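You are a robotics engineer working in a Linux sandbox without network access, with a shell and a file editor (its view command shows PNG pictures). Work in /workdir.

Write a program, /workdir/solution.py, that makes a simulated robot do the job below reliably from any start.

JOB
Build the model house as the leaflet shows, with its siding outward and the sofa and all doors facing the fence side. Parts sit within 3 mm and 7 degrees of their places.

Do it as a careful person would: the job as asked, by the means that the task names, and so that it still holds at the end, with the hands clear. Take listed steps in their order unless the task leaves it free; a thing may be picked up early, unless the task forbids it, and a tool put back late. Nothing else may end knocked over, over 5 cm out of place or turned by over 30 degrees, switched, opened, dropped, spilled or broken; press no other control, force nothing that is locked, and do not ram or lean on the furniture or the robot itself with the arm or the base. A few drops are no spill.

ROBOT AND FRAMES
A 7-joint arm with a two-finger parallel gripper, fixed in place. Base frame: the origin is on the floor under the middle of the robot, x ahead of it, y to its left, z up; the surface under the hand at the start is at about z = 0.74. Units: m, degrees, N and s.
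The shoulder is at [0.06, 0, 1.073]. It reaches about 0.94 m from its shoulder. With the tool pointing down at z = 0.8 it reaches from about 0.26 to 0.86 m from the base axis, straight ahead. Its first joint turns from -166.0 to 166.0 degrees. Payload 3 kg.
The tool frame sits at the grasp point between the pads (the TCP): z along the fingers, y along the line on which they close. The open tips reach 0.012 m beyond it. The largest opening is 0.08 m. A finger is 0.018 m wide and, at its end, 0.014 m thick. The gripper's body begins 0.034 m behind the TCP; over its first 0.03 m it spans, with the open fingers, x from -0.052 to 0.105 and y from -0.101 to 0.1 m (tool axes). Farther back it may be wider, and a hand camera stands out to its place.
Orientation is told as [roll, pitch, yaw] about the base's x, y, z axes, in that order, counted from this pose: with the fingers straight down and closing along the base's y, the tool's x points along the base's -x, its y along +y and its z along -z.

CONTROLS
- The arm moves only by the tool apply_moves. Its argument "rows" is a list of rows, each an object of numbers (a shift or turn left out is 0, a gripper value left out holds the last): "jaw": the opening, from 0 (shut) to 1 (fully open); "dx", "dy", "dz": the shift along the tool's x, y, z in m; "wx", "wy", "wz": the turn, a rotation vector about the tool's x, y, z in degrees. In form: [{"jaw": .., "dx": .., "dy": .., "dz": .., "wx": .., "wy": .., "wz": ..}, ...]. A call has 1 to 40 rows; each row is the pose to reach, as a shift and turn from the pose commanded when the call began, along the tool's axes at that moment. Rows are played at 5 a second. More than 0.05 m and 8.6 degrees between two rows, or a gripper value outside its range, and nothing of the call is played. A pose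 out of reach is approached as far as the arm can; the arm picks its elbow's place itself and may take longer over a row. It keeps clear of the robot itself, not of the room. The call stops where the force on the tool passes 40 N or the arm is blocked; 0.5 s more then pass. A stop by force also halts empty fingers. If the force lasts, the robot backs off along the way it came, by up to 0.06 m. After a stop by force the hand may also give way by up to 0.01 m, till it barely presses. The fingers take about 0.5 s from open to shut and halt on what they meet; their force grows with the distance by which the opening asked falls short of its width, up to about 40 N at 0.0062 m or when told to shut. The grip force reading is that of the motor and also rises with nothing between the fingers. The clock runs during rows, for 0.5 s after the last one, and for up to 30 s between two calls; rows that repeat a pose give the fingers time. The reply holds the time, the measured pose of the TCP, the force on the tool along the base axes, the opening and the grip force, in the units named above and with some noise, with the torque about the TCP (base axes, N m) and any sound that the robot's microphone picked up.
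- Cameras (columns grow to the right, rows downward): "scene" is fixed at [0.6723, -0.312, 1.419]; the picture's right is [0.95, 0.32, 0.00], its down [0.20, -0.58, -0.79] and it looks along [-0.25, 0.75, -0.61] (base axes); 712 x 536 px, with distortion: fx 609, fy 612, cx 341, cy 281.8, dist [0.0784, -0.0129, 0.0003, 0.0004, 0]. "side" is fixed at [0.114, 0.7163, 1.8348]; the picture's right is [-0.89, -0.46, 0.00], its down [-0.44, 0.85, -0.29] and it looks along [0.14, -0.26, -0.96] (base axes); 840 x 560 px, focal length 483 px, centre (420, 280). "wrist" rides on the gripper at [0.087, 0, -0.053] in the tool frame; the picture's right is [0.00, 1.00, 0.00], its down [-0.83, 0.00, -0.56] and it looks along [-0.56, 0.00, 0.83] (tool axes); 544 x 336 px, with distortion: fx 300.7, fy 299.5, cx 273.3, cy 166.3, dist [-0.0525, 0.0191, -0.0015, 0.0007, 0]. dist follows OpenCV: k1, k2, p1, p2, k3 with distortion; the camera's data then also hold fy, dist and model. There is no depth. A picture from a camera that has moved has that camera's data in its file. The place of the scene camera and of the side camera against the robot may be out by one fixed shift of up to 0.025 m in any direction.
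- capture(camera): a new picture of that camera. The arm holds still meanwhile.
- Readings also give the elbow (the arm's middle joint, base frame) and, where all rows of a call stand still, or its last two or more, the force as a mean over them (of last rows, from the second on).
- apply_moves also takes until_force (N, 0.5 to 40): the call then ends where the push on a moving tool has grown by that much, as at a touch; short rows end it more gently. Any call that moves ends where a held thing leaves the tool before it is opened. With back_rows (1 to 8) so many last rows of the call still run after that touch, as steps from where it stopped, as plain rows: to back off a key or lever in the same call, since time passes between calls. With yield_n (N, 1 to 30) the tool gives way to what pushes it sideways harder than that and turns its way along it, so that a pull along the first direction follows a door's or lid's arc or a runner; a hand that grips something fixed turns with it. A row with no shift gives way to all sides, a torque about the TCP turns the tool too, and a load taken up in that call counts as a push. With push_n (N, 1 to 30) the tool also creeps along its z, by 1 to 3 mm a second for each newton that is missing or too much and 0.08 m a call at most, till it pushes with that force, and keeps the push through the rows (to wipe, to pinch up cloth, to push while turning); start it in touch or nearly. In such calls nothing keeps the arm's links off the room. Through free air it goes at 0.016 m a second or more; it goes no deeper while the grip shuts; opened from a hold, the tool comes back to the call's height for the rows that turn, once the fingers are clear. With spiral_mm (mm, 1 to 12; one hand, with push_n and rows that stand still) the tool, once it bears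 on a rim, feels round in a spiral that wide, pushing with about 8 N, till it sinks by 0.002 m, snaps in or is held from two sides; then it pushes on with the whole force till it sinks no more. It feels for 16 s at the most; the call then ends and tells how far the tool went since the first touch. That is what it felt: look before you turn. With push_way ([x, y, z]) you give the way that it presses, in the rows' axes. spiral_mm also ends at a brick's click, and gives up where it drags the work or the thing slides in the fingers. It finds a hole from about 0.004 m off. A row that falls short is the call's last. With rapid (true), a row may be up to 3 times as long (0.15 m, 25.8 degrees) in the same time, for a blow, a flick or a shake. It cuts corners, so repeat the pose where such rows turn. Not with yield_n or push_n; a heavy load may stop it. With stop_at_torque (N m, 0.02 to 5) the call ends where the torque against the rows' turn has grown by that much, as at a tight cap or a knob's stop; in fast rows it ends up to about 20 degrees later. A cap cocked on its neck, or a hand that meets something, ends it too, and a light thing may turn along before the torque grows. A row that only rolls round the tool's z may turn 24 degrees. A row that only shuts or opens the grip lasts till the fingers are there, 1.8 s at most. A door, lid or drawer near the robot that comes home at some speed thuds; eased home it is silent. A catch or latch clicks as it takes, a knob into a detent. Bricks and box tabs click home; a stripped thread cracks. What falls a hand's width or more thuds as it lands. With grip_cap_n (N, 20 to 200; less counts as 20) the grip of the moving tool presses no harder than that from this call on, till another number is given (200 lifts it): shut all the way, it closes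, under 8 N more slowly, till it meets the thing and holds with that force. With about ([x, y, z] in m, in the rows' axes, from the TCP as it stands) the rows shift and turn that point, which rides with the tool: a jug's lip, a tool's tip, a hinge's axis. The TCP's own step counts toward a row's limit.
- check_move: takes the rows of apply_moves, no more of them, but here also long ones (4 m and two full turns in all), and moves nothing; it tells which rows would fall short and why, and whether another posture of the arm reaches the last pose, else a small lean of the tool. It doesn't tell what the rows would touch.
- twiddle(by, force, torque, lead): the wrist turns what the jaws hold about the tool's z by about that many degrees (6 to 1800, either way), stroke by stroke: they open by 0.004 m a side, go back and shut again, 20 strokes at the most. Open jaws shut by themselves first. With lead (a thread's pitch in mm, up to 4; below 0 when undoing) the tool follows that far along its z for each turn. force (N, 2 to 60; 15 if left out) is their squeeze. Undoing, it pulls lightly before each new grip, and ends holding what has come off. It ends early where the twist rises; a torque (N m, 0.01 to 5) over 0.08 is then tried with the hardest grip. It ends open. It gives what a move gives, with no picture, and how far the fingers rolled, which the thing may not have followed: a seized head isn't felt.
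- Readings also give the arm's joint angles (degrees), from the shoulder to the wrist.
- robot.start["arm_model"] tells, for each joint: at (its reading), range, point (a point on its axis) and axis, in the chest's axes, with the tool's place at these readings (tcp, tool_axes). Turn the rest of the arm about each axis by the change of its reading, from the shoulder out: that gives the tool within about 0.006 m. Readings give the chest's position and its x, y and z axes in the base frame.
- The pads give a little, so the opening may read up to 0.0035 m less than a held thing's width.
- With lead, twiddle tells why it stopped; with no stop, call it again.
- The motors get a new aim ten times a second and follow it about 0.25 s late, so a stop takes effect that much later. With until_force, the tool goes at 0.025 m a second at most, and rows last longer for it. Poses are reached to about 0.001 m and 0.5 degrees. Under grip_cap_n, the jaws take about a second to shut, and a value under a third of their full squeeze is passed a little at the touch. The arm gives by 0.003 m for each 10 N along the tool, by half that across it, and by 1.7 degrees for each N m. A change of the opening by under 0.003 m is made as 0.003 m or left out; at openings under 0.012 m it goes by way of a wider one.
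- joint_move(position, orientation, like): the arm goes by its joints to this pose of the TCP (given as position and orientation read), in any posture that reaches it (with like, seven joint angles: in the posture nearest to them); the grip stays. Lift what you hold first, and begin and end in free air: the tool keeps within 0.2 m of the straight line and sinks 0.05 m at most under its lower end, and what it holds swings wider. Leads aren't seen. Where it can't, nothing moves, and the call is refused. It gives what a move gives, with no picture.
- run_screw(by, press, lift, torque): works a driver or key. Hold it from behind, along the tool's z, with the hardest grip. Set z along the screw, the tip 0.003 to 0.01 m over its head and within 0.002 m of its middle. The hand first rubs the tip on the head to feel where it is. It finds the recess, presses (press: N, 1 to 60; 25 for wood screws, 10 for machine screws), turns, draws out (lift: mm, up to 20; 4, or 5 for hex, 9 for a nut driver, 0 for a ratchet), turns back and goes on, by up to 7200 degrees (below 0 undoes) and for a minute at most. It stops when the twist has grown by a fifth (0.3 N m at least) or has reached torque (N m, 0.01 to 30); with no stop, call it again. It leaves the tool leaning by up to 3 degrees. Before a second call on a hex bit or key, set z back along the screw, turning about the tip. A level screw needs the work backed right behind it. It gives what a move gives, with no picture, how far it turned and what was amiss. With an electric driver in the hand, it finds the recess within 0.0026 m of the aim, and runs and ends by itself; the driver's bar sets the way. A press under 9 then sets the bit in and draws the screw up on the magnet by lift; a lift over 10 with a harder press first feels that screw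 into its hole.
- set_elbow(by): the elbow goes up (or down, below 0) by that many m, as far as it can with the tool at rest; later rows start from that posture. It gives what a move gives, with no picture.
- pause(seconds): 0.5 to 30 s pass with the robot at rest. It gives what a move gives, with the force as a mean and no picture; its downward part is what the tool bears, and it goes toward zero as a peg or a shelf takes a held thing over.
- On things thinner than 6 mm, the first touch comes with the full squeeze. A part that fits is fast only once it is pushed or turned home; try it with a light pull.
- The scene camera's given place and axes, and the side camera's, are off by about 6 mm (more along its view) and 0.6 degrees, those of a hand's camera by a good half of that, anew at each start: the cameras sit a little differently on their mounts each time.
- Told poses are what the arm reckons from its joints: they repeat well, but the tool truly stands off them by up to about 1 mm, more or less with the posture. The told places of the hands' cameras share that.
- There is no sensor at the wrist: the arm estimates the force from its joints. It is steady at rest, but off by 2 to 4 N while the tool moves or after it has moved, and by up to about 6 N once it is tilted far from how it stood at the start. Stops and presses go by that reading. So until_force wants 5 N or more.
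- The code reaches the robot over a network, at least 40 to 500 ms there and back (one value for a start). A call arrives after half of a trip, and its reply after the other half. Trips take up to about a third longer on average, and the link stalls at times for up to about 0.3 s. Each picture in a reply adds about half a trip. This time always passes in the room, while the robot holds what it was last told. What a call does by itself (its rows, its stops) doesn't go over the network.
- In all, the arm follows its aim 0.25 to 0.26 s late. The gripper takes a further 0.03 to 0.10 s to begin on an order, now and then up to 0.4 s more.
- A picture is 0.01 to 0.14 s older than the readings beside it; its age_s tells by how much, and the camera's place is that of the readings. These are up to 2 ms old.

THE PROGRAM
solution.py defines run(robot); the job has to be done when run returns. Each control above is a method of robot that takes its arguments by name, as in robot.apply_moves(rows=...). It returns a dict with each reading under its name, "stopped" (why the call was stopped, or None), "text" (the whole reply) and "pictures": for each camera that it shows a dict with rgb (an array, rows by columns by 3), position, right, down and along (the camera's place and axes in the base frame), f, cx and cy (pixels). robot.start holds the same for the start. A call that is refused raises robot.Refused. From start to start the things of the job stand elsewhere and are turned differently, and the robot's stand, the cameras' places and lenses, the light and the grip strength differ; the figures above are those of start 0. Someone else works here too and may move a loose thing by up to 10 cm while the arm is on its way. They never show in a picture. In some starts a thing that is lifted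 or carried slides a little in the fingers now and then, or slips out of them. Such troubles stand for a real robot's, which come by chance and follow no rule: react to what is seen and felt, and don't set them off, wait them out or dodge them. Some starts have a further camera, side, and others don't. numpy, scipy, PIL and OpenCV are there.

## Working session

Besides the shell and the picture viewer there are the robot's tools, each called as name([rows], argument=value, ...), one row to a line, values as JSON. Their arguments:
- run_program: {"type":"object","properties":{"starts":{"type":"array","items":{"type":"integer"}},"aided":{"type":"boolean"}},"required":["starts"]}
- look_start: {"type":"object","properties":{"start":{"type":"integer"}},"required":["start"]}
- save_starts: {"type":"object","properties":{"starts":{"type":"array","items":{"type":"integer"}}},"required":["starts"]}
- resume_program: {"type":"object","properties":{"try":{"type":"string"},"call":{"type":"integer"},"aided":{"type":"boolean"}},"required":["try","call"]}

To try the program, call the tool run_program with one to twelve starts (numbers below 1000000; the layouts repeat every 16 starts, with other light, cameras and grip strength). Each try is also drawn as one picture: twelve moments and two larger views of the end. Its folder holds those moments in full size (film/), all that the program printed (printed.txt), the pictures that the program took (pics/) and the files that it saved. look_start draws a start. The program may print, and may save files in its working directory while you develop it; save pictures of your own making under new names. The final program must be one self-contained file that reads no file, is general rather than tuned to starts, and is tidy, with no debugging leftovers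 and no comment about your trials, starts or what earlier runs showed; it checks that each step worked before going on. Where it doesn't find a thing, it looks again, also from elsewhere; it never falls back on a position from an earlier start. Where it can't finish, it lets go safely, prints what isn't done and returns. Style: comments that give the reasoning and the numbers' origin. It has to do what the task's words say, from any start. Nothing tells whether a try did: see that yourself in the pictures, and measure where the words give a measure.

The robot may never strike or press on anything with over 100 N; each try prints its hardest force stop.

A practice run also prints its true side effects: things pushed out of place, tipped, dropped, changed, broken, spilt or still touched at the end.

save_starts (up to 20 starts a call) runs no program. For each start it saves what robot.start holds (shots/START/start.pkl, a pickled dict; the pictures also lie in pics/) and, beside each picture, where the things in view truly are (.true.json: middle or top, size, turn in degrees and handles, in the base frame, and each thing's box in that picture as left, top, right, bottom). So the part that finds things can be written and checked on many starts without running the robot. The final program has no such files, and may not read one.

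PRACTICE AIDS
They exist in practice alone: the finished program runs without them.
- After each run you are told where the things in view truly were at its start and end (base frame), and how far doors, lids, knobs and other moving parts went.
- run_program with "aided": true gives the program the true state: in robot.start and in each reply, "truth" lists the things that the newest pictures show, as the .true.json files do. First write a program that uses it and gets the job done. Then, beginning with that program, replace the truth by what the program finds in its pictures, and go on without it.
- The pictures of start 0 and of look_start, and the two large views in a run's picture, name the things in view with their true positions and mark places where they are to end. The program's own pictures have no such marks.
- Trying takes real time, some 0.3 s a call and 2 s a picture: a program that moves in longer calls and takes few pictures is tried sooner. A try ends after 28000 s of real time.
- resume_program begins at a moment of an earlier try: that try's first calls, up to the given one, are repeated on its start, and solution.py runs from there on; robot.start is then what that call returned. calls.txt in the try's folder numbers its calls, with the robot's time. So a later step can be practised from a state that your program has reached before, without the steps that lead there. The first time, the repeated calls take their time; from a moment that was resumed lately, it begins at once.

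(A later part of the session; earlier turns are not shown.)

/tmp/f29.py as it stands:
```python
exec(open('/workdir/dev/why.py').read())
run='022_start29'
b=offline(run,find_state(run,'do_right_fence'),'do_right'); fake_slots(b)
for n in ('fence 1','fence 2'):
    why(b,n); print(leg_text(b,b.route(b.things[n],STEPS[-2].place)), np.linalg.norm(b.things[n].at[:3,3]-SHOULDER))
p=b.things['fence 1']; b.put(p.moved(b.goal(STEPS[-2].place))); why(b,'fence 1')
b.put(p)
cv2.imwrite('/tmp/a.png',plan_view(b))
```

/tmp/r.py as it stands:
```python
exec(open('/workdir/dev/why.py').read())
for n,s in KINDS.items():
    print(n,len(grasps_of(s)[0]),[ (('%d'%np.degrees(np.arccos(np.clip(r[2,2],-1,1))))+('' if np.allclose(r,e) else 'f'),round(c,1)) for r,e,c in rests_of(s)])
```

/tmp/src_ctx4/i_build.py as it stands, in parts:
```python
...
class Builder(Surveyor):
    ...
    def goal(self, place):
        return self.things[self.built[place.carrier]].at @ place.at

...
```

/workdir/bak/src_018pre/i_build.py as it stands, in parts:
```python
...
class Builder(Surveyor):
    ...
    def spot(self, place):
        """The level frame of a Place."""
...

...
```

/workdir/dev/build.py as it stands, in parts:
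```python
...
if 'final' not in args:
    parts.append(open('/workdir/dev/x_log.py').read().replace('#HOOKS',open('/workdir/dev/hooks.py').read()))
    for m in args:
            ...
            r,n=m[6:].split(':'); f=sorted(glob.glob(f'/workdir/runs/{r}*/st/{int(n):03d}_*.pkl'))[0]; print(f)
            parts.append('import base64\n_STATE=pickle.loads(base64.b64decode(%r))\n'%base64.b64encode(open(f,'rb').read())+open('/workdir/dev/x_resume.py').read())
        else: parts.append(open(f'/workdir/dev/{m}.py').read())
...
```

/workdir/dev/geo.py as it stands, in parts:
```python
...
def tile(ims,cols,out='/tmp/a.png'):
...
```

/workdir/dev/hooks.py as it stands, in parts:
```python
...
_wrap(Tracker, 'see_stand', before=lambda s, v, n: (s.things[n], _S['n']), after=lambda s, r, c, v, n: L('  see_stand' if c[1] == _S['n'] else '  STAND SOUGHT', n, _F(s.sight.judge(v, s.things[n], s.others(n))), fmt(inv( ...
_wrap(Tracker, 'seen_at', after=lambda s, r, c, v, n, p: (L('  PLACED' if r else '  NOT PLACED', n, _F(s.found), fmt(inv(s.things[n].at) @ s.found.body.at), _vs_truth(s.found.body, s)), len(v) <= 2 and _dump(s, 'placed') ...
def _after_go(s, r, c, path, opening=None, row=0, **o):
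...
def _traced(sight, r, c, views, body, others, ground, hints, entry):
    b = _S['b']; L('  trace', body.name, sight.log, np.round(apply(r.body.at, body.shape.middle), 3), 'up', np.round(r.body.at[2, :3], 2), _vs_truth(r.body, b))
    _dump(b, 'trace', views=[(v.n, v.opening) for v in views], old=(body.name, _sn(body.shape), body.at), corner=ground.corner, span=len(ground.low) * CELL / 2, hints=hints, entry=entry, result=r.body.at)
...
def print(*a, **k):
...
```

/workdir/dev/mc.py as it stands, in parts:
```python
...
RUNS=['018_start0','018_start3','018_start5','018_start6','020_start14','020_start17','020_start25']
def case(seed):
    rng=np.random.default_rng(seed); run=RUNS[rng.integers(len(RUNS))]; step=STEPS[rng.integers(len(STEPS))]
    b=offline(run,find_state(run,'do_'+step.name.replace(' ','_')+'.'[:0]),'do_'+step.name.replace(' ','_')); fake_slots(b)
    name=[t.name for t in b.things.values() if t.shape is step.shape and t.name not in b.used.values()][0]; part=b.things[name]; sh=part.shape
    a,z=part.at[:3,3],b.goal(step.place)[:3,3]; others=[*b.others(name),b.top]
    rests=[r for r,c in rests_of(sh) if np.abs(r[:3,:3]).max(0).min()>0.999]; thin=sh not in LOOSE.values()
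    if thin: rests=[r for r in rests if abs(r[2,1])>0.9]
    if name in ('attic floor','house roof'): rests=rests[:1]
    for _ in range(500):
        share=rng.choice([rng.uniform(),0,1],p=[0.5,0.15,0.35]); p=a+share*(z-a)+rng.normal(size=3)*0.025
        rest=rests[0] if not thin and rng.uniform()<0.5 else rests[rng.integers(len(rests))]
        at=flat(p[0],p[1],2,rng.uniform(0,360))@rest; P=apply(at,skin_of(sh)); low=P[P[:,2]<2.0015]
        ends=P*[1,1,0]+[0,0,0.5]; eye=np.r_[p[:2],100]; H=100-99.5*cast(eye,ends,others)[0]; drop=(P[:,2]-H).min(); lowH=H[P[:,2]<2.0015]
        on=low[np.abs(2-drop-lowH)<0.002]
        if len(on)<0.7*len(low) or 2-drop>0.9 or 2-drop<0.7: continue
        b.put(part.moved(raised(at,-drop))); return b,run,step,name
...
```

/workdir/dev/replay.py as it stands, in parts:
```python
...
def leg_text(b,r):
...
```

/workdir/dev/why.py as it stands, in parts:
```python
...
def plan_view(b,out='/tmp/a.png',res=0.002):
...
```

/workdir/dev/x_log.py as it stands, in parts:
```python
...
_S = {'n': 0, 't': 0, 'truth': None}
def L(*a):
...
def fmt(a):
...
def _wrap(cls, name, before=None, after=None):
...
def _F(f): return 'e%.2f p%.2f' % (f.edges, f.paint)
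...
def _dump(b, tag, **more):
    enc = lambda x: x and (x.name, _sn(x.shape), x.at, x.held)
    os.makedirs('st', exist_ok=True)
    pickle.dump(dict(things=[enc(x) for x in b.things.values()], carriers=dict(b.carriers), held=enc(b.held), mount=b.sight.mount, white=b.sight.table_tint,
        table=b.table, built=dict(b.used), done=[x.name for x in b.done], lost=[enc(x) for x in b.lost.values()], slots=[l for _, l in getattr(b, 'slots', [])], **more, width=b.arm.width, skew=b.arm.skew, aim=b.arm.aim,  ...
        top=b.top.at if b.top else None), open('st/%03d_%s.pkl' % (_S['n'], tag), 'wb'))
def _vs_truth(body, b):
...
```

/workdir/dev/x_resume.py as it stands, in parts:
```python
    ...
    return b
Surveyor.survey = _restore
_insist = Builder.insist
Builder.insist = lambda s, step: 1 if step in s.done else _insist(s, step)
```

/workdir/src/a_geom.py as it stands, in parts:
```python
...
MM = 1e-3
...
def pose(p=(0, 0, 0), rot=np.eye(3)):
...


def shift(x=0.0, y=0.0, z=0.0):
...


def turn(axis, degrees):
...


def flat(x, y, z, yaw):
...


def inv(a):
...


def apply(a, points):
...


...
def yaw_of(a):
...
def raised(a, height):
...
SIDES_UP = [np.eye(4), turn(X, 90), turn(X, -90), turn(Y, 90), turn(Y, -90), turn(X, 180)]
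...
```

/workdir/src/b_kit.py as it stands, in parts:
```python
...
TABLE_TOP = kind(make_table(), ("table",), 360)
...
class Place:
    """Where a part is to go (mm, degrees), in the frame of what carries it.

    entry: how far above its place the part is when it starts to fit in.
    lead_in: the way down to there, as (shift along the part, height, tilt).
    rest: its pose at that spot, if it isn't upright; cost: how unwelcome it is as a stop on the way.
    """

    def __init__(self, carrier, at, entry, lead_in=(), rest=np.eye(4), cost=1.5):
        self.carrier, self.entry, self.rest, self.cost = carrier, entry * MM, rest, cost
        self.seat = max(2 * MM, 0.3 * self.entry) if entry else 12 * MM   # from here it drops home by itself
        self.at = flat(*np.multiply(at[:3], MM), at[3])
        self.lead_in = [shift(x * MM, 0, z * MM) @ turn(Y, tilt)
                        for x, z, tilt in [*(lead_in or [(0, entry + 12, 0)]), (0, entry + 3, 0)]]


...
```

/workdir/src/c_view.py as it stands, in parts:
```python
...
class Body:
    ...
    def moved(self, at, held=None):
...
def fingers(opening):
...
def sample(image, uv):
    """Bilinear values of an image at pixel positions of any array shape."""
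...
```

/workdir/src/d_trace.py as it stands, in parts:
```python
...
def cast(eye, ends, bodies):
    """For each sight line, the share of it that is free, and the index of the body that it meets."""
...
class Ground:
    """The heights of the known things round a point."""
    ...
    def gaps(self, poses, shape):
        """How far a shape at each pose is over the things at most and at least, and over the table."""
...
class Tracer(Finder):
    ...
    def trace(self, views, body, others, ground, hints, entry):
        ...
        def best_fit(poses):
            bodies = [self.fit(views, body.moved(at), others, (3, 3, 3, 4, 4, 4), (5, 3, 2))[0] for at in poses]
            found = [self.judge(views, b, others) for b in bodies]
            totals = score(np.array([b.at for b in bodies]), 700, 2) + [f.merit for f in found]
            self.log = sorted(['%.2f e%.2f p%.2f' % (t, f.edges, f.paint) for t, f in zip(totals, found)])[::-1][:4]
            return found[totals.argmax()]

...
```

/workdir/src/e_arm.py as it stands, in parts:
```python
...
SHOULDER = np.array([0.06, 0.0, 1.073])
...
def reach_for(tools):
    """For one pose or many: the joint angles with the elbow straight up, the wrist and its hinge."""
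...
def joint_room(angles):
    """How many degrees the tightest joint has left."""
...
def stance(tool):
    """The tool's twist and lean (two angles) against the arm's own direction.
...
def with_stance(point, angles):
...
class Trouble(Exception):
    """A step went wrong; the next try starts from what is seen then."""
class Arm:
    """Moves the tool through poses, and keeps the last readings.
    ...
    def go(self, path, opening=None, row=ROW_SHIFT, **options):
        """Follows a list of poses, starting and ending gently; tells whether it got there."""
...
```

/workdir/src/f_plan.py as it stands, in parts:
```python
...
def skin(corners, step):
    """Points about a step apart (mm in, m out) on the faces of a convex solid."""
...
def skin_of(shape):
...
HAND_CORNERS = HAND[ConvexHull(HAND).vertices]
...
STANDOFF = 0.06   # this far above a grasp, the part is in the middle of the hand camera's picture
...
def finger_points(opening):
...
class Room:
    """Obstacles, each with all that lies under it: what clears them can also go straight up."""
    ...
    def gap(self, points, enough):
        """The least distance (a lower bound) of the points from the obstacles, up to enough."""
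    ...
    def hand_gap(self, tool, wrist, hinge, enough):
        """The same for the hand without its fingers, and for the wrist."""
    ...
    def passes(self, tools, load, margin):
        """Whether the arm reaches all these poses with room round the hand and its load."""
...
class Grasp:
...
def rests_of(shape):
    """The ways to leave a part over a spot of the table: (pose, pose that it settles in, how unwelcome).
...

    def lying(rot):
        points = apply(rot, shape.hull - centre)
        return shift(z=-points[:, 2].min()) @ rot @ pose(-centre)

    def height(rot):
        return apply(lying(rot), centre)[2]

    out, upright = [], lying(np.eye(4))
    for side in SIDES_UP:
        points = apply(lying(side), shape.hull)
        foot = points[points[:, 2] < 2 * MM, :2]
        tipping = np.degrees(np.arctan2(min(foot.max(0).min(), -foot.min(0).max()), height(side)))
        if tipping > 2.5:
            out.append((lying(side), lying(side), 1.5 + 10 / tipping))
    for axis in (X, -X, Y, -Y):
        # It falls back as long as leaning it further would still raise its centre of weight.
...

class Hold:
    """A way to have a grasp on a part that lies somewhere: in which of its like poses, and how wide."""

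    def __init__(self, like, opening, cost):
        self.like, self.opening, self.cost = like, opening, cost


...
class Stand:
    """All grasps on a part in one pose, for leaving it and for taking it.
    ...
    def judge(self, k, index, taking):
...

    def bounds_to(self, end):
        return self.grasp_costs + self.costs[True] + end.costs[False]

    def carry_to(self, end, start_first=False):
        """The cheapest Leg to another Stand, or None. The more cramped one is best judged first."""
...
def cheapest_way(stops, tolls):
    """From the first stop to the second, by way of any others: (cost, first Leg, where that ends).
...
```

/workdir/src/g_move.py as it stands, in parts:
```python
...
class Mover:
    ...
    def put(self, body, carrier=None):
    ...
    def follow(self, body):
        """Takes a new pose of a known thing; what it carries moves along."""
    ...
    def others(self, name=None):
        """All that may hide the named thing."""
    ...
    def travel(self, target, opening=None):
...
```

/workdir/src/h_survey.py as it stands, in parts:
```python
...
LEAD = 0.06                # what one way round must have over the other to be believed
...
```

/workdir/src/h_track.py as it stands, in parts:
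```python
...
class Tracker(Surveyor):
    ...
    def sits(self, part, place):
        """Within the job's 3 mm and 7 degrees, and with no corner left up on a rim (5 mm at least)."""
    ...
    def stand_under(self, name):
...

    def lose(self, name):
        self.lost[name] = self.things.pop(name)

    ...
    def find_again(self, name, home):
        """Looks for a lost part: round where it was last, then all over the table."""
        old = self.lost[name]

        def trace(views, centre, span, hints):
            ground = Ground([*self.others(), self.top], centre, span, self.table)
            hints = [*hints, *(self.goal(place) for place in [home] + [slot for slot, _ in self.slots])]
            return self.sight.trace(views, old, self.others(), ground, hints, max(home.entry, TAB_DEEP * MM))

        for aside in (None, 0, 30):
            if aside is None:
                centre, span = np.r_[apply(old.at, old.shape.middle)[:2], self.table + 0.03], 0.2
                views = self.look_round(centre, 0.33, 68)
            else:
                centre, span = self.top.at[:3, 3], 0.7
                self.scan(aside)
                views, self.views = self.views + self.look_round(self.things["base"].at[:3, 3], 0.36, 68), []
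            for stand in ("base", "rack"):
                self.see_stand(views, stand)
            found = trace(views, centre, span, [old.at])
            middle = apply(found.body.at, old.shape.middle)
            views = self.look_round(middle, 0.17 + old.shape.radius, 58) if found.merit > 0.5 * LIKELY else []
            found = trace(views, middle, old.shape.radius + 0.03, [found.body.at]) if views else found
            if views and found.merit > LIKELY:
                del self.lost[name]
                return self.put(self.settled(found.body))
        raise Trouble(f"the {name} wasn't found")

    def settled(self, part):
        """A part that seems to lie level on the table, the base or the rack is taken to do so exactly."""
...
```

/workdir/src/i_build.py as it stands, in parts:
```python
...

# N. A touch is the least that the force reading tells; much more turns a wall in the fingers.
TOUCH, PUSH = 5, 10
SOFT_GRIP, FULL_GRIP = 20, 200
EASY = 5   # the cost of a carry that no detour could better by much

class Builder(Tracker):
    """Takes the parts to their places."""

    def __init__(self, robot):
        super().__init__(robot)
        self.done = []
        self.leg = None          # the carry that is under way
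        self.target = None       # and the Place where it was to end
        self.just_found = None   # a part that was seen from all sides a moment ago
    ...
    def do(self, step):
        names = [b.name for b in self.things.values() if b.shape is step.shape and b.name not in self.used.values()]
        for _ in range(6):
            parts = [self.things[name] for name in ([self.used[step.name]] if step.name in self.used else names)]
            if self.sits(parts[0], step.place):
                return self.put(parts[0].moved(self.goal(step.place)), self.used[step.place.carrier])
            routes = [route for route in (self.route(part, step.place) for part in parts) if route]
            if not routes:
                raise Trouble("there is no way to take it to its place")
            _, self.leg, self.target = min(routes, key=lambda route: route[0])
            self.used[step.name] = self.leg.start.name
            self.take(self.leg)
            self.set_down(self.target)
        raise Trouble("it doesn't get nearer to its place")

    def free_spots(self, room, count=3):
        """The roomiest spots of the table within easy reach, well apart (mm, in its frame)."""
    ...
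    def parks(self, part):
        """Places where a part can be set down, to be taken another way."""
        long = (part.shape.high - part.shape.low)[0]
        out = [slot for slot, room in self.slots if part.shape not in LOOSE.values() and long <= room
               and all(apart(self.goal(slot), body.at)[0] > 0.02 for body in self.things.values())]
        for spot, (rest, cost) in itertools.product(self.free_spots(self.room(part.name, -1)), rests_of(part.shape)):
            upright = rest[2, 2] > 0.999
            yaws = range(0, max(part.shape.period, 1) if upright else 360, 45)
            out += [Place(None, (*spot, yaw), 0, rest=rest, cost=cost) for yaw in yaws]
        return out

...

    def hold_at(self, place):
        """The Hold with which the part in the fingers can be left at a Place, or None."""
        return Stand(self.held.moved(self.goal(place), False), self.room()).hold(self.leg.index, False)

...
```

```bash
cd /workdir && cat > /tmp/e.py <<'E'
from dev.ed import *
cut('src/f_plan.py','''    out, upright = [], lying(np.eye(4))''','''class Hold:''','''    def tipping(rot, give):
        """The lean that it stands, on those points that come within some mm of the table."""
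        points = apply(lying(rot), shape.hull)
        foot = points[points[:, 2] < give * MM, :2]
        return np.degrees(np.arctan2(min(foot.max(0).min(), -foot.min(0).max()), height(rot)))

    out = [(lying(side), lying(side), 1.5 + 10 / max(tipping(side, 0.1), 2))
           for side in SIDES_UP if tipping(side, 2) > 2.5]
    for axis in (X, -X, Y, -Y) if tipping(SIDES_UP[0], 0.1) > 15 else ():
        # It falls back as long as leaning it further would still raise its centre of weight.
        limit = next(a for a in range(180) if height(turn(axis, a + 1)) < height(turn(axis, a)))
        out += [(lying(turn(axis, lean)), out[0][0], 1.5 + 10 / (limit - lean) + lean / 10)
                for lean in {10, min(20, limit - 7), limit - 7}]
    ups = [min(tuple(np.round(rest[2, :3] @ like[:3, :3], 2) + 0.0) for like in shape.likes) for rest, _, _ in out]
    return list(dict(zip(ups, out)).values())


''')
sub('src/b_kit.py','''    rest: its pose at that spot, if it isn't upright; cost: how unwelcome it is as a stop on the way.
    """

    def __init__(self, carrier, at, entry, lead_in=(), rest=np.eye(4), cost=1.5):
        self.carrier, self.entry, self.rest, self.cost = carrier, entry * MM, rest, cost
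''','''    rest: the pose in which it is let go at that spot, the one it settles in, and how unwelcome
    that is as a stop on the way.
    """

    def __init__(self, carrier, at, entry, lead_in=(), rest=(np.eye(4), np.eye(4), 1.5)):
        self.carrier, self.entry = carrier, entry * MM
        self.rest, self.settled, self.cost = rest
''')
cut('src/i_build.py','''        for spot, (rest, cost) in''','''    def hold_at''','''        for spot, rest in itertools.product(self.free_spots(self.room(part.name, -1)), rests_of(part.shape)):
            upright = rest[0][2, 2] > 0.999
            yaws = range(0, max(part.shape.period, 1) if upright else 360, 45)
            out += [Place(None, (*spot, yaw), 0, rest=rest) for yaw in yaws]
        return out

    def route(self, part, home):
        """The cheapest way home as (cost, first Leg, the Place where that ends), or None."""
        room, stands = self.room(part.name), {}

        def stand(at):
            if at.tobytes() not in stands:
                stands[at.tobytes()] = Stand(part.moved(at), room)
            return stands[at.tobytes()]

        start, end = Stand(part, room, self.carriers[part.name] == "rack"), stand(self.goal(home))
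        leg = start.carry_to(end)
        if leg and leg.cost < EASY:
            return leg.cost, leg, home
        parks = self.parks(part)
        stops = [(stand(self.goal(place)), stand(self.spot(place) @ place.settled)) for place in parks]
        way = cheapest_way([(start, start), (end, end), *stops], np.array([0, 0] + [place.cost for place in parks]))
        return way and (*way[:2], [None, home, *parks][way[2]])

''')
sub('dev/mc.py',"rests=[r for r,c in rests_of(sh) if np.abs(r[:3,:3]).max(0).min()>0.999]","rests=OLD_RESTS(sh)")
sub('dev/mc.py',"def case(seed):","""def OLD_RESTS(shape):
    out=[]
    for side in SIDES_UP:
        points = apply(side, shape.hull - shape.middle); ly=shift(z=-points[:, 2].min()) @ side @ pose(-shape.middle); points=apply(ly,shape.hull); foot = points[points[:, 2] < 1 * MM, :2]
        if np.degrees(np.arctan2(min(foot.max(0).min(), -foot.min(0).max()), apply(ly, shape.middle)[2]))>2.5: out.append(ly)
    return out
def case(seed):""")
sub('dev/hooks.py',"""_wrap(Tracker, 'seen_at', after=lambda s, r, c, v, n, p: (L('  PLACED' if r else '  NOT PLACED', n, _F(s.found), fmt(inv(s.things[n].at) @ s.found.body.at), _vs_truth(s.found.body, s)), len(v) <= 2 and _dump(s, 'placed')))""",
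"""_wrap(Finder, 'locate', after=lambda s, r, c, *a, **k: _S.setdefault('found', []).append(r[0]))
def _seen(s, r, c, v, n, p):
    f = max(_S['found'], key=lambda f: f.merit + LEAD / 2 * s.sits(f.body, p))
    L('  PLACED' if r else '  NOT PLACED', n, _F(f), fmt(inv(s.things[n].at) @ f.body.at), _vs_truth(f.body, s)); len(v) <= 2 and _dump(s, 'placed')
_wrap(Tracker, 'seen_at', before=lambda *a: _S.update(found=[]), after=_seen)""")
sub('dev/hooks.py',"body.name, sight.log,","body.name, _F(r),")
cut('src/d_trace.py',"            self.log = sorted","            return found[totals","")
sub('dev/x_log.py',"top=b.top.at if b.top else None)","top=b.top.at if b.top else None, ahead=b.arm.told_ahead)")
sub('dev/x_resume.py',"Surveyor.survey = _restore","""Surveyor.survey = _restore
_init = Arm.__init__
def _arm_init(s, robot):
    robot.start = {**robot.start, 'pictures': {'wrist': dict(rgb=np.zeros((8, 8, 3)), f=1, cx=0, cy=0, right=Y, down=X, along=-Z, position=Z)}} if 'position' in robot.start else robot.start
    _init(s, robot); s.told_ahead = _STATE.get('ahead', 0)
Arm.__init__ = _arm_init""")
E
PYTHONPATH=. python /tmp/e.py; python /tmp/r.py | sed 's/np.float64//g'; python dev/mc.py 16 45 69 87 135 138 154 160 175 115 | cut -c1-200; python /tmp/f29.py | grep -i -E "way|total"
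```

```text
house roof 490 [('0', (1.6)), ('90', (2.1)), ('90', (2.1)), ('180', (2.5)), ('10f', 2.7), ('19f', 3.7), ('61f', 9.0), ('10f', 2.7), ('19f', 3.7), ('61f', 9.0), ('10f', 2.7), ('19f', 3.7), ('66f', 9.5), ('10f', 2.7), ('19f', 3.7), ('66f', 9.5)]
attic floor 1222 [('0', (1.6)), ('90', (4.6)), ('180', (2.1)), ('10f', 2.6), ('19f', 3.7), ('77f', 10.6), ('10f', 2.6), ('19f', 3.7), ('79f', 10.8)]
garage 7156 [('0', (1.7)), ('90', (1.8)), ('90', (1.8)), ('90', (1.7)), ('90', (1.7)), ('180', (1.7)), ('49f', 7.8), ('10f', 2.7), ('19f', 3.8), ('49f', 7.8), ('10f', 2.7), ('19f', 3.8), ('40f', 6.9), ('10f', 2.8), ('19f', 3.9), ('40f', 6.9), ('10f', 2.8), ('19f', 3.9)]
garage roof 6636 [('0', (1.7)), ('90', (5.0)), ('90', (4.1)), ('180', (1.6)), ('80f', 10.9), ('10f', 2.6), ('19f', 3.6), ('10f', 2.6), ('19f', 3.7), ('79f', 10.8)]
pool 3048 [('0', (1.6)), ('90', 6.5), ('180', (1.6)), ('10f', 2.7), ('19f', 3.7), ('61f', 9.0)]
sofa 7162 [('0', (1.7)), ('90', (1.7)), ('90', (1.7)), ('90', (2.5)), ('90', (2.5)), ('41f', 7.0), ('10f', 2.8), ('19f', 3.9), ('10f', 2.8), ('19f', 4.0), ('34f', 6.3), ('10f', 2.7), ('59f', 8.8), ('19f', 3.7), ('10f', 2.7), ('59f', 8.8), ('19f', 3.7)]
doghouse 8684 [('0', (1.8)), ('90', (1.8)), ('90', (1.8)), ('90', (1.9)), ('90', (1.9)), ('10f', 2.8), ('19f', 3.9), ('36f', 6.5), ('10f', 2.8), ('19f', 3.9), ('36f', 6.5), ('10f', 2.9), ('19f', 4.1), ('29f', 5.8), ('10f', 2.9), ('19f', 4.1), ('29f', 5.8)]
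chimney 5848 [('0', (2.1)), ('90', 6.5), ('180', (1.9)), ('10f', 3.9)]
heater 6366 [('0', (1.9)), ('90', 6.5), ('180', (3.0)), ('15f', 4.5), ('10f', 3.3)]
end wall 5782 [('0', (3.6)), ('90', (1.6)), ('90', (1.6)), ('90', (4.3)), ('90', (4.3)), ('180', (4.4))]
door wall 5842 [('0', (3.6)), ('90', (1.6)), ('90', (1.6)), ('90', (5.0)), ('90', (5.0)), ('180', (3.5))]
window wall 5842 [('0', (3.6)), ('90', (1.6)), ('90', (1.6)), ('90', (5.0)), ('90', (5.0)), ('180', (3.5))]
fence 10106 [('0', (2.9)), ('90', (1.6)), ('90', (4.5)), ('180', (2.9))]
16 start6 garage roof in base [-469.  117.  -12.] up [ 0.  0. -1.] total 26.7 leg 11.5 w54 a64 at [ 0. 31. -7.] lean -20/70 -> None [ 450. -120.] up [ 0. -1.  0.] 4s
45 start25 garage roof in base [-449.  159.  -13.] up [ 0.  0. -1.] total 26.6 leg 11.6 w54 a64 at [ 0. 31. -7.] lean -20/70 -> None [475.   5.] up [ 0. -1.  0.] 3s
69 start0 garage roof in base [244. 199. -12.] up [ 0.  0. -1.] total 25.7 leg 11.5 w54 a64 at [ 0. 31. -7.] lean -20/70 -> None [450. -95.] up [ 0. -1.  0.] 3s
87 start14 garage roof in base [144.  43.   9.] up [ 0.  0. -1.] total 23.3 leg 11.9 w72 a51 at [-18.   0.  -7.] lean -30/60 -> None [475. -70.] up [1. 0. 0.] 3s
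135 start6 garage roof in base [107.  79.   9.] up [ 0.  0. -1.] total 23.8 leg 12.6 w72 a41 at [-25.   0.  -7.] lean 50/-40 -> None [300.  30.] up [1. 0. 0.] 3s
138 start14 garage roof in base [ 472. -172.  -12.] up [ 0.  0. -1.] total 25.7 leg 11.6 w54 a64 at [ 0. 31. -7.] lean -20/70 -> None [475. -70.] up [ 0. -1.  0.] 3s
154 start5 garage roof in base [143.  -4.   9.] up [ 0.  0. -1.] total 25.1 leg 13.3 w54 a51 at [ 0. 31. -7.] lean -30/70 -> None [250.   5.] up [ 0.  -1.   0.2] 3s
160 start0 garage roof in base [187. 136. -12.] up [ 0.  0. -1.] total 34.1 leg 7.0 w72 a65 at [22.  0. -7.] lean 0/0 -> None [450. -95.] up [ 0.  0. -1.] 3s
175 start17 garage roof in base [130.  29.   9.] up [ 0.  0. -1.] total 24.8 leg 13.0 w54 a44 at [  0. -34.  -7.] lean -30/70 -> None [ 475. -220.] up [ 0.  -1.   0.2] 3s
115 start14 pool in base [  28. -232.  -10.] up [ 0.  0. -1.] NO WAY 7s
total 10.2 leg 6.0 w4 a254 at [29.  0. 23.] lean 11/10 -> rack [  0. -68.] up [0. 0. 1.] 0.8843958828693842
total 7.6 leg 3.3 w4 a256 at [ 0.  0. 23.] lean -5/-0 -> rack [ 0. 68.] up [0. 0. 1.] 0.8656605373235194
```

```bash
cd /workdir && cat > src/i_a_drag.py <<'E'
# ---------------------------------------------------------------- dragging

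# N. A touch is the least that the force reading tells; much more turns a wall in the fingers.
TOUCH, PUSH = 5, 10
PART_DRAGS = list(itertools.product((0.02, 0.05, 0.09, 0.14), range(0, 360, 30), (-40, 0, 40)))   # m, heading, turn
RACK_DRAGS = list(itertools.product((0.03,), range(0, 360, 30), (-15, 0, 15)))   # the job allows 5 cm and 30 degrees


class Dragger(Tracker):
    """Where no grasp on a part is to be had, the shut fingertips drag it, or its rack, to a better place."""
    rack_dragged = False

    def drags(self, part, body):
        """The free ways along which a body can slide, as lists of moves; first those that leave most grasps."""
        fixed = [b for b in self.others() if self.stand_under(b.name) != body.name]
        middle = pose(apply(body.at, body.shape.middle))
        room, ground = Room(fixed, self.table), Ground([*fixed, self.top], middle[:3, 3], 0.3, self.table)
        points = apply(raised(body.at, 2 * MM), skin_of(body.shape))
        touching, out = room.gap(points, 1.5 * MM) - 0.5 * MM, []
        for far, heading, angle in PART_DRAGS if body is part else RACK_DRAGS:
            way = [middle @ flat(*apply(turn(Z, heading), share * far * X), share * angle) @ inv(middle)
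                   for share in np.linspace(0, 1, 15)]
            on_table = np.abs(apply(inv(self.top.at) @ way[-1], points))[:, :2] < TABLE_TOP.high[:2] - 0.01
            if on_table.all() and all(room.gap(apply(move, points), 1.5 * MM) > touching for move in way):
                # Over the edge of the base or the rack it comes down on the table.
                way[-1] = raised(way[-1], -max(0, ground.gaps((way[-1] @ body.at)[None], body.shape)[1][0]))
                self.follow(body.moved(way[-1] @ body.at))
                out.append((self.stand_of(self.things[part.name]).freedom() / (1 + far / 0.2 + abs(angle) / 200), way))
                self.follow(body)
        return [way for freedom, way in sorted(out, key=lambda pair: -pair[0]) if freedom > 0]

    def presser(self, body, way):
        """The most upright tool pose with the fingertips on a body's top that has room all along a way."""
        middle, tips, room = apply(body.at, body.shape.middle), finger_points(0), self.room(body.name)
        top = middle + Z * (1 - cast(middle + Z, middle[None], [body])[0][0])
        for lean, toward, twist in itertools.product((0, 20, 35), range(0, 360, 90), range(-90, 226, 45)):
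            tool = with_stance(top, (twist, *apply(turn(Z, toward), lean * X)[:2]))
            points = apply(tool, tips)
            tool = pose(top - points[points[:, 2] < points[:, 2].min() + 0.5 * MM].mean(0)) @ tool
            tools = [raised(tool, 0.03), *(move @ tool for move in way)]
            if room.passes(tools, tips, 3 * MM) and room.passes(tools, HAND_CORNERS, 8 * MM):
                return tool
        return None

    def drag_clear(self, part):
        body = self.things[self.stand_under(part.name)]
        ways = [] if body is not part and self.rack_dragged else self.drags(part, body)[:12]
        way, tool = next(((way, tool) for way in ways if (tool := self.presser(body, way)) is not None), (None, None))
        if not way:
            raise Trouble("there is no way to take it to its place")
        self.rack_dragged |= body is not part
        self.travel(raised(tool, 0.03), 0)
        if not self.arm.go([raised(tool, -4 * MM)], row=3 * MM, until_force=TOUCH):
            # Rubber holds better on it than it does on the table. The steady push follows it down a step.
            level = [pose(-move[2, 3] * Z) @ move @ self.arm.aim for move in way[1:]]
            self.arm.go(level, row=4.5 * MM, push_n=PUSH, push_way=(-self.arm.aim[2, :3]).tolist())
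            self.arm.aim = self.arm.at
            self.follow(body.moved(way[-1] @ body.at))
        self.lose(part.name)
        self.arm.go([raised(self.arm.aim, STANDOFF)])
E
cat > /tmp/e.py <<'E'
from dev.ed import *
sub('src/i_build.py','''# N. A touch is the least that the force reading tells; much more turns a wall in the fingers.
TOUCH, PUSH = 5, 10
''','')
sub('src/i_build.py','class Builder(Tracker)','class Builder(Dragger)')
sub('src/i_build.py','''            if not routes:
                raise Trouble("there is no way to take it to its place")
''','''            if not routes:
                self.drag_clear(min(parts, key=lambda part: np.linalg.norm(part.at[:3, 3] - SHOULDER)))
                raise Trouble("it had to be dragged clear first")
''')
sub('src/i_build.py','''Stand(part, room, self.carriers[part.name] == "rack"), stand''','''self.stand_of(part), stand''')
sub('src/h_track.py','''    def lose(self, name):''','''    def stand_of(self, part):
        return Stand(part, self.room(part.name), in_slot=self.carriers[part.name] == "rack")

    def lose(self, name):''')
sub('src/h_track.py','''                return self.put(self.settled(found.body))
''','''                in_rack = any(self.sits(found.body, slot) for slot, _ in self.slots)
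                return self.put(self.settled(found.body), "rack" if in_rack else None)
''')
sub('src/f_plan.py','''    def bounds_to(self, end):''','''    def freedom(self):
        """About how many grasps have room to take the part, from a sample."""
        fair = np.random.default_rng(0).permutation(np.argwhere(np.isfinite(self.bounds)))
        return len(fair) * np.mean([bool(self.judge(k, index, True)) for k, index in fair[:40]] or [0])

    def bounds_to(self, end):''')
E
PYTHONPATH=. python /tmp/e.py; cat > dev/mcdrag.py <<'E'
"""mcdrag.py seeds: simulated greedy drags until a route exists"""
__name__='x'; exec(open('/workdir/dev/mc.py').read())
def drag_sim(b,name,place,tag):
    for k in range(4):
        t=time.time(); part=b.things[name]; r=b.route(part,place)
        print(tag,k,'in base',np.round(apply(inv(b.things['base'].at)@part.at,part.shape.middle)/MM),leg_text(b,r),flush=True)
        if r: return
        body=b.things[b.stand_under(name)]; ways=b.drags(part,body)
        for i,w in enumerate(ways[:12]):
            tool=b.presser(body,w)
            if tool is not None: break
        else: print('   no drag',len(ways)); return
        print('   drag',i,'of',len(ways),'%.0f mm'%(1e3*np.linalg.norm(apply(w[-1],body.at[:3,3])-body.at[:3,3])),'turn %.0f'%yaw_of(w[-1]),'drop %.0f'%(1e3*w[-1][2,3]),'stance',np.round(stance(tool)),'%.0fs'%(time.time()-t))
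        b.follow(body.moved(w[-1]@body.at))
if 'drag_sim' and sys.argv[1:] and sys.argv[1].isdigit():
    for seed in map(int,sys.argv[1:]):
        b,run,step,name=case(seed); drag_sim(b,name,step.place,f'{seed} {step.name}')
E
(python dev/mcdrag.py 31 46 117 153 179 64 106 > /tmp/m1.txt 2>&1 &  python dev/mcdrag.py 94 152 187 38 139 115 > /tmp/m2.txt 2>&1; wait); cat /tmp/m1.txt /tmp/m2.txt | cut -c1-170
```

```text
31 right fence 0 in base [ -9. -63.   2.] NO WAY
   no drag 10
46 right fence 0 in base [-15. -90.   2.] NO WAY
   no drag 10
117 right fence 0 in base [-55. -62.   2.] NO WAY
   drag 3 of 46 140 mm turn 0 drop 0 stance [-90.  -0. -35.] 10s
117 right fence 1 in base [-187. -110.    2.] total 26.5 leg 10.7 w36 a46 at [27.  4. 10.] lean 40/-50 -> None [ 300. -145.] up [1. 0. 0.]
153 left fence 0 in base [-122.  -57.    2.] NO WAY
   drag 0 of 41 90 mm turn 0 drop -0 stance [  0. -35.  -0.] 9s
153 left fence 1 in base [-201. -100.    2.] total 18.4 leg 7.1 w36 a92 at [16. -2. 10.] lean 50/-40 -> None [400. -45.] up [1. 0. 0.]
179 right fence 0 in base [-66. -87.   2.] NO WAY
   no drag 6
64 left fence 0 in base [412. -15.   1.] NO WAY
   drag 0 of 55 140 mm turn 0 drop 0 stance [180.  -0. -35.] 9s
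64 left fence 1 in base [272. -19.   1.] total 30.3 leg 16.7 w36 a8 at [ 20. -14.  10.] lean -20/70 -> None [350.  30.] up [1. 0. 0.]
106 left fence 0 in base [384. -90. -17.] NO WAY
   no drag 6
94 right wall 0 in base [-350. -129.    1.] NO WAY
   no drag 12
152 right wall 0 in base [-365.  -11.    1.] NO WAY
   no drag 5
187 right wall 0 in base [-332.  -17.    1.] NO WAY
   drag 4 of 8 50 mm turn 0 drop 0 stance [135.  -0. -35.] 5s
187 right wall 1 in base [-290.  -43.    1.] total 24.6 leg 12.8 w70 a14 at [-34. -13.  27.] lean -20/70 -> None [500. -70.] up [-1.  0.  0.]
38 attic floor 0 in base [338. 276.  -7.] NO WAY
   no drag 30
139 garage 0 in base [26. 12. 33.] NO WAY
   drag 0 of 80 35 mm turn -40 drop 0 stance [-45.   0.   0.] 9s
139 garage 1 in base [46. 12. 33.] total 9.7 leg 6.3 w48 a256 at [ 0. 24. 22.] lean -30/50 -> None [-150. -270.] up [0.  0.2 1. ]
115 pool 0 in base [  28. -232.  -10.] NO WAY
   drag 0 of 96 20 mm turn 0 drop -0 stance [-90.   0.   0.] 32s
115 pool 1 in base [  11. -221.  -10.] NO WAY
   drag 0 of 96 20 mm turn 0 drop 0 stance [-90.   0.   0.] 26s
115 pool 2 in base [  -6. -231.  -10.] NO WAY
   drag 0 of 93 20 mm turn 0 drop 0 stance [-90.   0.   0.] 16s
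115 pool 3 in base [  -6. -211.  -10.] NO WAY
   drag 0 of 105 20 mm turn 0 drop 0 stance [-90.   0.   0.] 16s
```

```bash
cd /workdir && cat > /tmp/e.py <<'E'
from dev.ed import *
f='src/i_a_drag.py'
sub(f,'''        middle = pose(apply(body.at, body.shape.middle))
        room, ground = Room(fixed, self.table), Ground([*fixed, self.top], middle[:3, 3], 0.3, self.table)
''','''        middle, room = pose(apply(body.at, body.shape.middle)), Room(fixed, self.table)
''')
sub(f,'''                way[-1] = raised(way[-1], -max(0, ground.gaps((way[-1] @ body.at)[None], body.shape)[1][0]))
''','''                foot = (way[-1] @ middle)[:3, 3] * [1, 1, 0] + (points[:, 2].min() - 2 * MM) * Z
                way[-1] = raised(way[-1], -cast(foot, foot[None] - Z, [*fixed, self.top])[0][0])
''')
sub(f,'''        top = middle + Z * (1 - cast(middle + Z, middle[None], [body])[0][0])
''','''        skin = apply(body.at, skin_of(body.shape))
        top = np.r_[middle[:2], skin[np.linalg.norm((skin - middle)[:, :2], axis=1) < 10 * MM, 2].max()]
''')
sub(f,'(0, 20, 35)','(0, 20, 30, 40)')
E
PYTHONPATH=. python /tmp/e.py; (python dev/mcdrag.py 31 46 117 153 179 64 > /tmp/m1.txt 2>&1 &  python dev/mcdrag.py 106 94 152 187 38 139 > /tmp/m2.txt 2>&1; wait); cat /tmp/m1.txt /tmp/m2.txt | cut -c1-170; cat > /tmp/v.py <<'E'
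__name__='x'; exec(open('/workdir/dev/mc.py').read())
tile([plan_view(case(s)[0])[30:370,20:630] for s in (106,94,152,38)],2)
E
python /tmp/v.py
```

```text
31 right fence 0 in base [ -9. -63.   2.] NO WAY
   no drag 6
46 right fence 0 in base [-15. -90.   2.] NO WAY
   no drag 8
117 right fence 0 in base [-55. -62.   2.] NO WAY
   no drag 42
153 left fence 0 in base [-122.  -57.    2.] NO WAY
   drag 0 of 39 50 mm turn 0 drop 0 stance [ 90. -40.   0.] 9s
153 left fence 1 in base [-148. -100.    2.] total 18.2 leg 7.0 w36 a75 at [20. -4. 10.] lean 50/-40 -> None [400. -45.] up [1. 0. 0.]
179 right fence 0 in base [-66. -87.   2.] NO WAY
   no drag 4
64 left fence 0 in base [412. -15.   1.] NO WAY
   drag 0 of 49 140 mm turn 0 drop -0 stance [180.  -0. -30.] 7s
64 left fence 1 in base [272. -19.   1.] total 30.4 leg 16.8 w36 a8 at [ 20. -14.  10.] lean -20/70 -> None [350.  30.] up [1. 0. 0.]
106 left fence 0 in base [384. -90. -17.] NO WAY
   no drag 6
94 right wall 0 in base [-350. -129.    1.] NO WAY
   no drag 12
152 right wall 0 in base [-365.  -11.    1.] NO WAY
   no drag 5
187 right wall 0 in base [-332.  -17.    1.] NO WAY
   drag 2 of 6 50 mm turn 0 drop -0 stance [135.  -0. -30.] 4s
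187 right wall 1 in base [-290.  -43.    1.] total 24.6 leg 12.8 w70 a14 at [-34. -13.  27.] lean -20/70 -> None [500. -70.] up [-1.  0.  0.]
38 attic floor 0 in base [338. 276.  -7.] NO WAY
   no drag 30
139 garage 0 in base [26. 12. 33.] NO WAY
   drag 0 of 80 35 mm turn -40 drop -0 stance [-45.   0.   0.] 14s
139 garage 1 in base [46. 12. 33.] total 9.7 leg 6.3 w48 a256 at [ 0. 24. 22.] lean -30/50 -> None [-150. -270.] up [0.  0.2 1. ]
```

View /tmp/a.png

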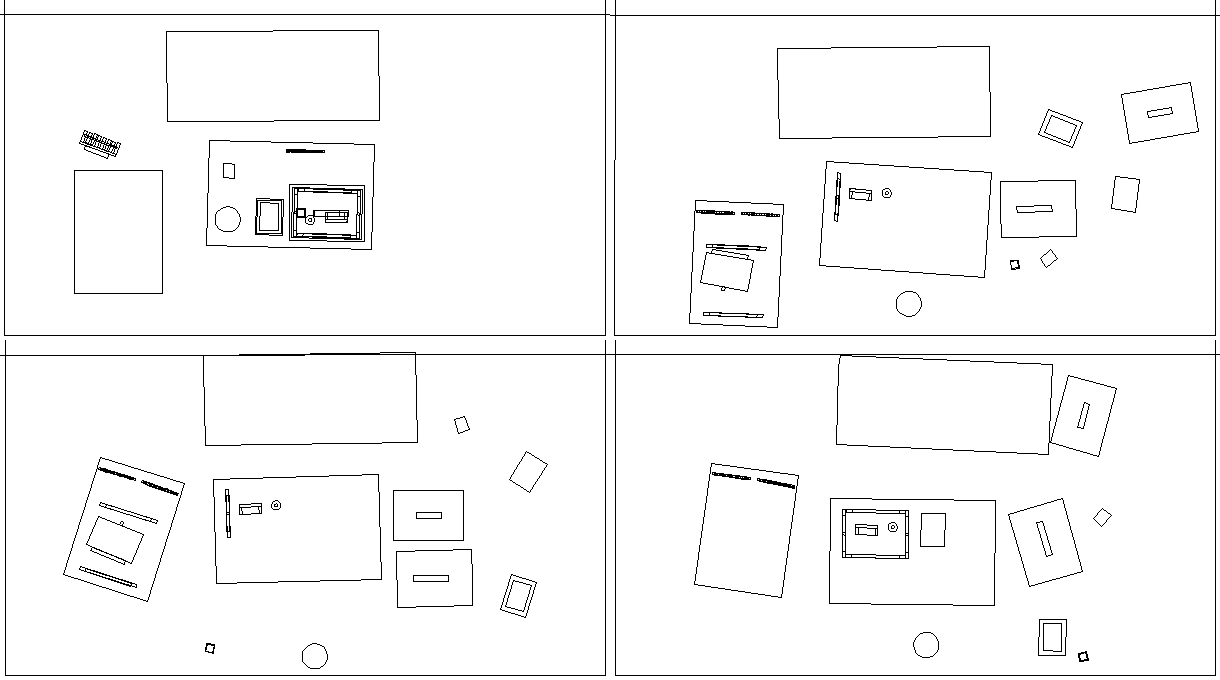

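```bash
cd /workdir && cat > /tmp/v.py <<'E'
__name__='x'; exec(open('/workdir/dev/mc.py').read())
for s in (31,117,106,38):
    b,run,step,name=case(s); part=b.things[name]; ways=b.drags(part,part); B=inv(b.things['base'].at); print(s,run,'r',np.hypot(*(part.at[:2,3]-SHOULDER[:2])),[tuple(np.round(apply(B@w[-1]@part.at,part.shape.middle)/MM).astype(int).tolist()) for w in ways[:12]])
    room=b.room(name); tips=finger_points(0); middle=apply(part.at,part.shape.middle); top=middle+2.3*MM*Z if s!=38 else middle+13*MM*Z; R=[]
    for lean,toward,twist in itertools.product((0,10,20,30,40,50),range(0,360,90),range(-90,226,15)):
        tool=with_stance(top,(twist,*apply(turn(Z,toward),lean*X)[:2])); P=apply(tool,tips); tool=pose(top-P[P[:,2]<P[:,2].min()+.5*MM].mean(0))@tool
        a,w,h=reach_for(tool); R.append((min(room.hand_gap(tool,w,h,0.02)/MM,joint_room(a)),joint_room(a),room.gap(apply(tool,tips),0.01)/MM,lean,toward,twist))
    print(np.round(sorted(R)[::-1][:5],1), sum(r[0]>8 for r in R))
E
python /tmp/v.py
```

```text
31 018_start6 r 0.6198504564422069 [(81, -61, 2), (33, -37, 2), (41, -62, 2), (67, -16, 2), (-149, -67, 2), (-149, -67, 2)]
[[ 10.1  38.4   4.6  30.   90.  -60. ]
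 [  9.3  36.8   4.5  30.   90.   15. ]
 [  5.8  38.4   4.6  30.   90.  120. ]
 [  5.2  14.6   4.4  20.   90.  195. ]
 [  4.2  14.6   4.4  30.   90.  195. ]] 2
117 018_start0 r 0.5312598848158936 [(-87, -100, 2), (-145, -169, -18), (-71, -151, -18), (-7, -194, -18), (-80, -200, -18), (52, -152, -17), (-24, -147, -18), (-140, -93, 2), (-145, -169, -18), (-145, -169, -18), (83, -87, 2), (-140, -93, 2)]
[[  9.3   9.3   4.6  30.  270.  -30. ]
 [  8.9   8.9   4.5  30.  270.  -15. ]
 [  8.    9.6   4.6  30.  270.  -60. ]
 [  6.4   9.5   4.6  30.  270.  -45. ]
 [  4.1   9.2   4.6  30.  270.  -90. ]] 3
106 018_start6 r 0.8909548121732019 [(244, -93, -18), (244, -93, -18), (294, -92, -17), (244, -93, -18), (294, -92, -17), (334, -91, -17)]
[[-13.2 -13.2   4.5  30.  180.  180. ]
 [-13.2 -13.2   4.5  30.  180.    0. ]
 [-13.2 -13.2   4.5  30.   90.   90. ]
 [-13.2 -13.2   4.5  30.   90.  -90. ]
 [-13.2 -13.2   4.5  30.    0.  180. ]] 0
38 018_start3 r 0.8311432668564388 [(363, 190, -7), (439, 179, -6), (403, 214, -7), (439, 179, -6), (439, 179, -6), (403, 214, -7), (403, 214, -7), (363, 190, -7), (426, 254, -7), (374, 241, -7), (352, 228, -7), (374, 241, -7)]
[[  5.7  27.8  10.   40.  270.  105. ]
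 [  5.4  28.4  10.   40.  270.   90. ]
 [  1.9  28.   10.   40.  270.   75. ]
 [  0.4  26.5  10.   30.  270.  105. ]
 [ -1.3  27.   10.   30.  270.   90. ]] 0
```

```bash
cd /workdir && cat > /tmp/e.py <<'E'
from dev.ed import *
f='src/i_a_drag.py'
cut(f,'    def presser(','''        self.rack_dragged |=''','''    def pressers(self, body, room):
        """Tool poses that have room with the fingertips on a body's top, the most upright first."""
        shape, skin, out = body.shape, apply(body.at, skin_of(body.shape)), []
        spots = apply(body.at, shape.middle + np.r_[[0 * X], np.eye(3), -np.eye(3)] * 0.3 * (shape.high - shape.low))
        tops = np.unique([[*spot[:2], skin[np.linalg.norm((skin - spot)[:, :2], axis=1) < 10 * MM, 2].max()]
                          for spot in spots.round(3)], axis=0)
        leans = [(0, 0)] + [apply(turn(Z, a), lean * X)[:2] for lean in (12, 24, 32, 40) for a in range(0, 360, 45)]
        for lean, top, twist in itertools.product(leans, tops, range(-90, 226, 15)):
            tool = with_stance(top, (twist, *lean))
            tips = apply(tool, SHUT)
            tool = pose(top - tips[tips[:, 2] < tips[:, 2].min() + 0.5 * MM].mean(0)) @ tool
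            if self.has_room(room, [tool, raised(tool, 0.03)]):
                out.append(tool)
        return out

    def has_room(self, room, tools):
        return room.passes(tools, HAND_CORNERS, 6 * MM) and room.passes(tools, SHUT, 3 * MM)

    def plan_drag(self, part, body):
        room = self.room(body.name)
        tools = self.pressers(body, room)
        for way, tool in itertools.product(self.drags(part, body)[:30], tools[::1 + len(tools) // 150]):
            if self.has_room(room, [move @ tool for move in way[::-1]]):
                return way, tool
        raise Trouble("there is no way to take it to its place")

    def drag_clear(self, part):
        body = self.things[self.stand_under(part.name)]
        if body is not part and self.rack_dragged:
            raise Trouble("it is out of reach")
        way, tool = self.plan_drag(part, body)
''')
sub(f,'''

class Dragger''','''SHUT = finger_points(0)


class Dragger''')
sub(f,'range(0, 360, 30), (-40, 0, 40)','range(0, 360, 24), (-40, 0, 40)')
cut('dev/mcdrag.py',"        body=b.things","        b.follow","""        body=b.things[b.stand_under(name)]
        try: w,tool=b.plan_drag(part,body)
        except Trouble: print('   no drag'); return
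        print('   drag %.0f mm'%(1e3*np.linalg.norm(apply(w[-1],body.at[:3,3])-body.at[:3,3])),'turn %.0f'%yaw_of(w[-1]),'drop %.0f'%(1e3*w[-1][2,3]),'stance',np.round(stance(tool)),'%.0fs'%(time.time()-t))
""")
E
PYTHONPATH=. python /tmp/e.py; (python dev/mcdrag.py 31 46 117 153 179 64 > /tmp/m1.txt 2>&1 &  python dev/mcdrag.py 94 152 187 38 139 > /tmp/m2.txt 2>&1; wait); cat /tmp/m1.txt /tmp/m2.txt | cut -c1-170
```

```text
31 right fence 0 in base [ -9. -63.   2.] NO WAY
   drag 133 mm turn 40 drop 0 stance [-45.   9.   8.] 13s
31 right fence 1 in base [ 125. -103.    2.] total 43.3 leg 5.6 w76 a32 at [ 0. 12. 19.] lean -0/-0 -> None [350.  30.] up [ 0. -1.  0.]
46 right fence 0 in base [-15. -90.   2.] NO WAY
   drag 44 mm turn 40 drop 0 stance [-61.  12.  -0.] 12s
46 right fence 1 in base [ 35. -84.   2.] total 44.5 leg 6.9 w76 a32 at [ 0. 12.  9.] lean 0/0 -> None [350.  30.] up [ 0. -1.  0.]
117 right fence 0 in base [-55. -62.   2.] NO WAY
   drag 141 mm turn 0 drop -20 stance [-59. -24.  -0.] 14s
117 right fence 1 in base [-121. -185.  -18.] total 37.6 leg 3.4 w36 a32 at [  0. -12.  10.] lean 0/0 -> None [400. -70.] up [ 0. -1.  0.]
153 left fence 0 in base [-122.  -57.    2.] NO WAY
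   drag 50 mm turn 0 drop -0 stance [-74. -24.  -0.] 11s
153 left fence 1 in base [-152.  -97.    2.] total 18.3 leg 7.1 w36 a80 at [20. -2. 10.] lean 50/-40 -> None [400. -45.] up [1. 0. 0.]
179 right fence 0 in base [-66. -87.   2.] NO WAY
   no drag
64 left fence 0 in base [412. -15.   1.] NO WAY
   drag 147 mm turn 40 drop 0 stance [-90.  -0. -24.] 7s
64 left fence 1 in base [289.  52.   1.] total 30.8 leg 17.1 w36 a8 at [-20.  14.  10.] lean -20/70 -> None [350.  30.] up [1. 0. 0.]
94 right wall 0 in base [-350. -129.    1.] NO WAY
   drag 90 mm turn 0 drop -0 stance [-76.  12.  -0.] 8s
94 right wall 1 in base [-267. -164.    1.] total 22.4 leg 11.8 w70 a22 at [31. 13. 27.] lean -20/70 -> None [ 450. -220.] up [1. 0. 0.]
152 right wall 0 in base [-365.  -11.    1.] NO WAY
   drag 90 mm turn 0 drop -0 stance [-90.   0.   0.] 8s
152 right wall 1 in base [-288.  -58.    1.] total 21.2 leg 9.5 w70 a85 at [-31.   8.  27.] lean -20/70 -> None [500. -70.] up [-1.  0.  0.]
187 right wall 0 in base [-332.  -17.    1.] NO WAY
   drag 92 mm turn 0 drop -18 stance [ 60.  -0. -24.] 7s
187 right wall 1 in base [-281.  -91.  -17.] total 25.2 leg 13.4 w70 a22 at [-27. -13.  27.] lean -20/70 -> None [500. -70.] up [-1.  0.  0.]
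38 attic floor 0 in base [338. 276.  -7.] NO WAY
   drag 90 mm turn 0 drop 0 stance [75. 24. -0.] 10s
38 attic floor 1 in base [363. 190.  -7.] total 1.3 leg 1.3 w50 a168 at [ 0.  0. 24.] lean -0/-0 -> base [-75.  35.] up [0. 0. 1.]
139 garage 0 in base [26. 12. 33.] NO WAY
   drag 20 mm turn 0 drop -0 stance [-90.   0.   0.] 18s
139 garage 1 in base [45.  6. 33.] total 9.3 leg 4.6 w48 a256 at [ 0.  0. 35.] lean 40/-30 -> None [ 350. -145.] up [0.  0.3 0.9]
```

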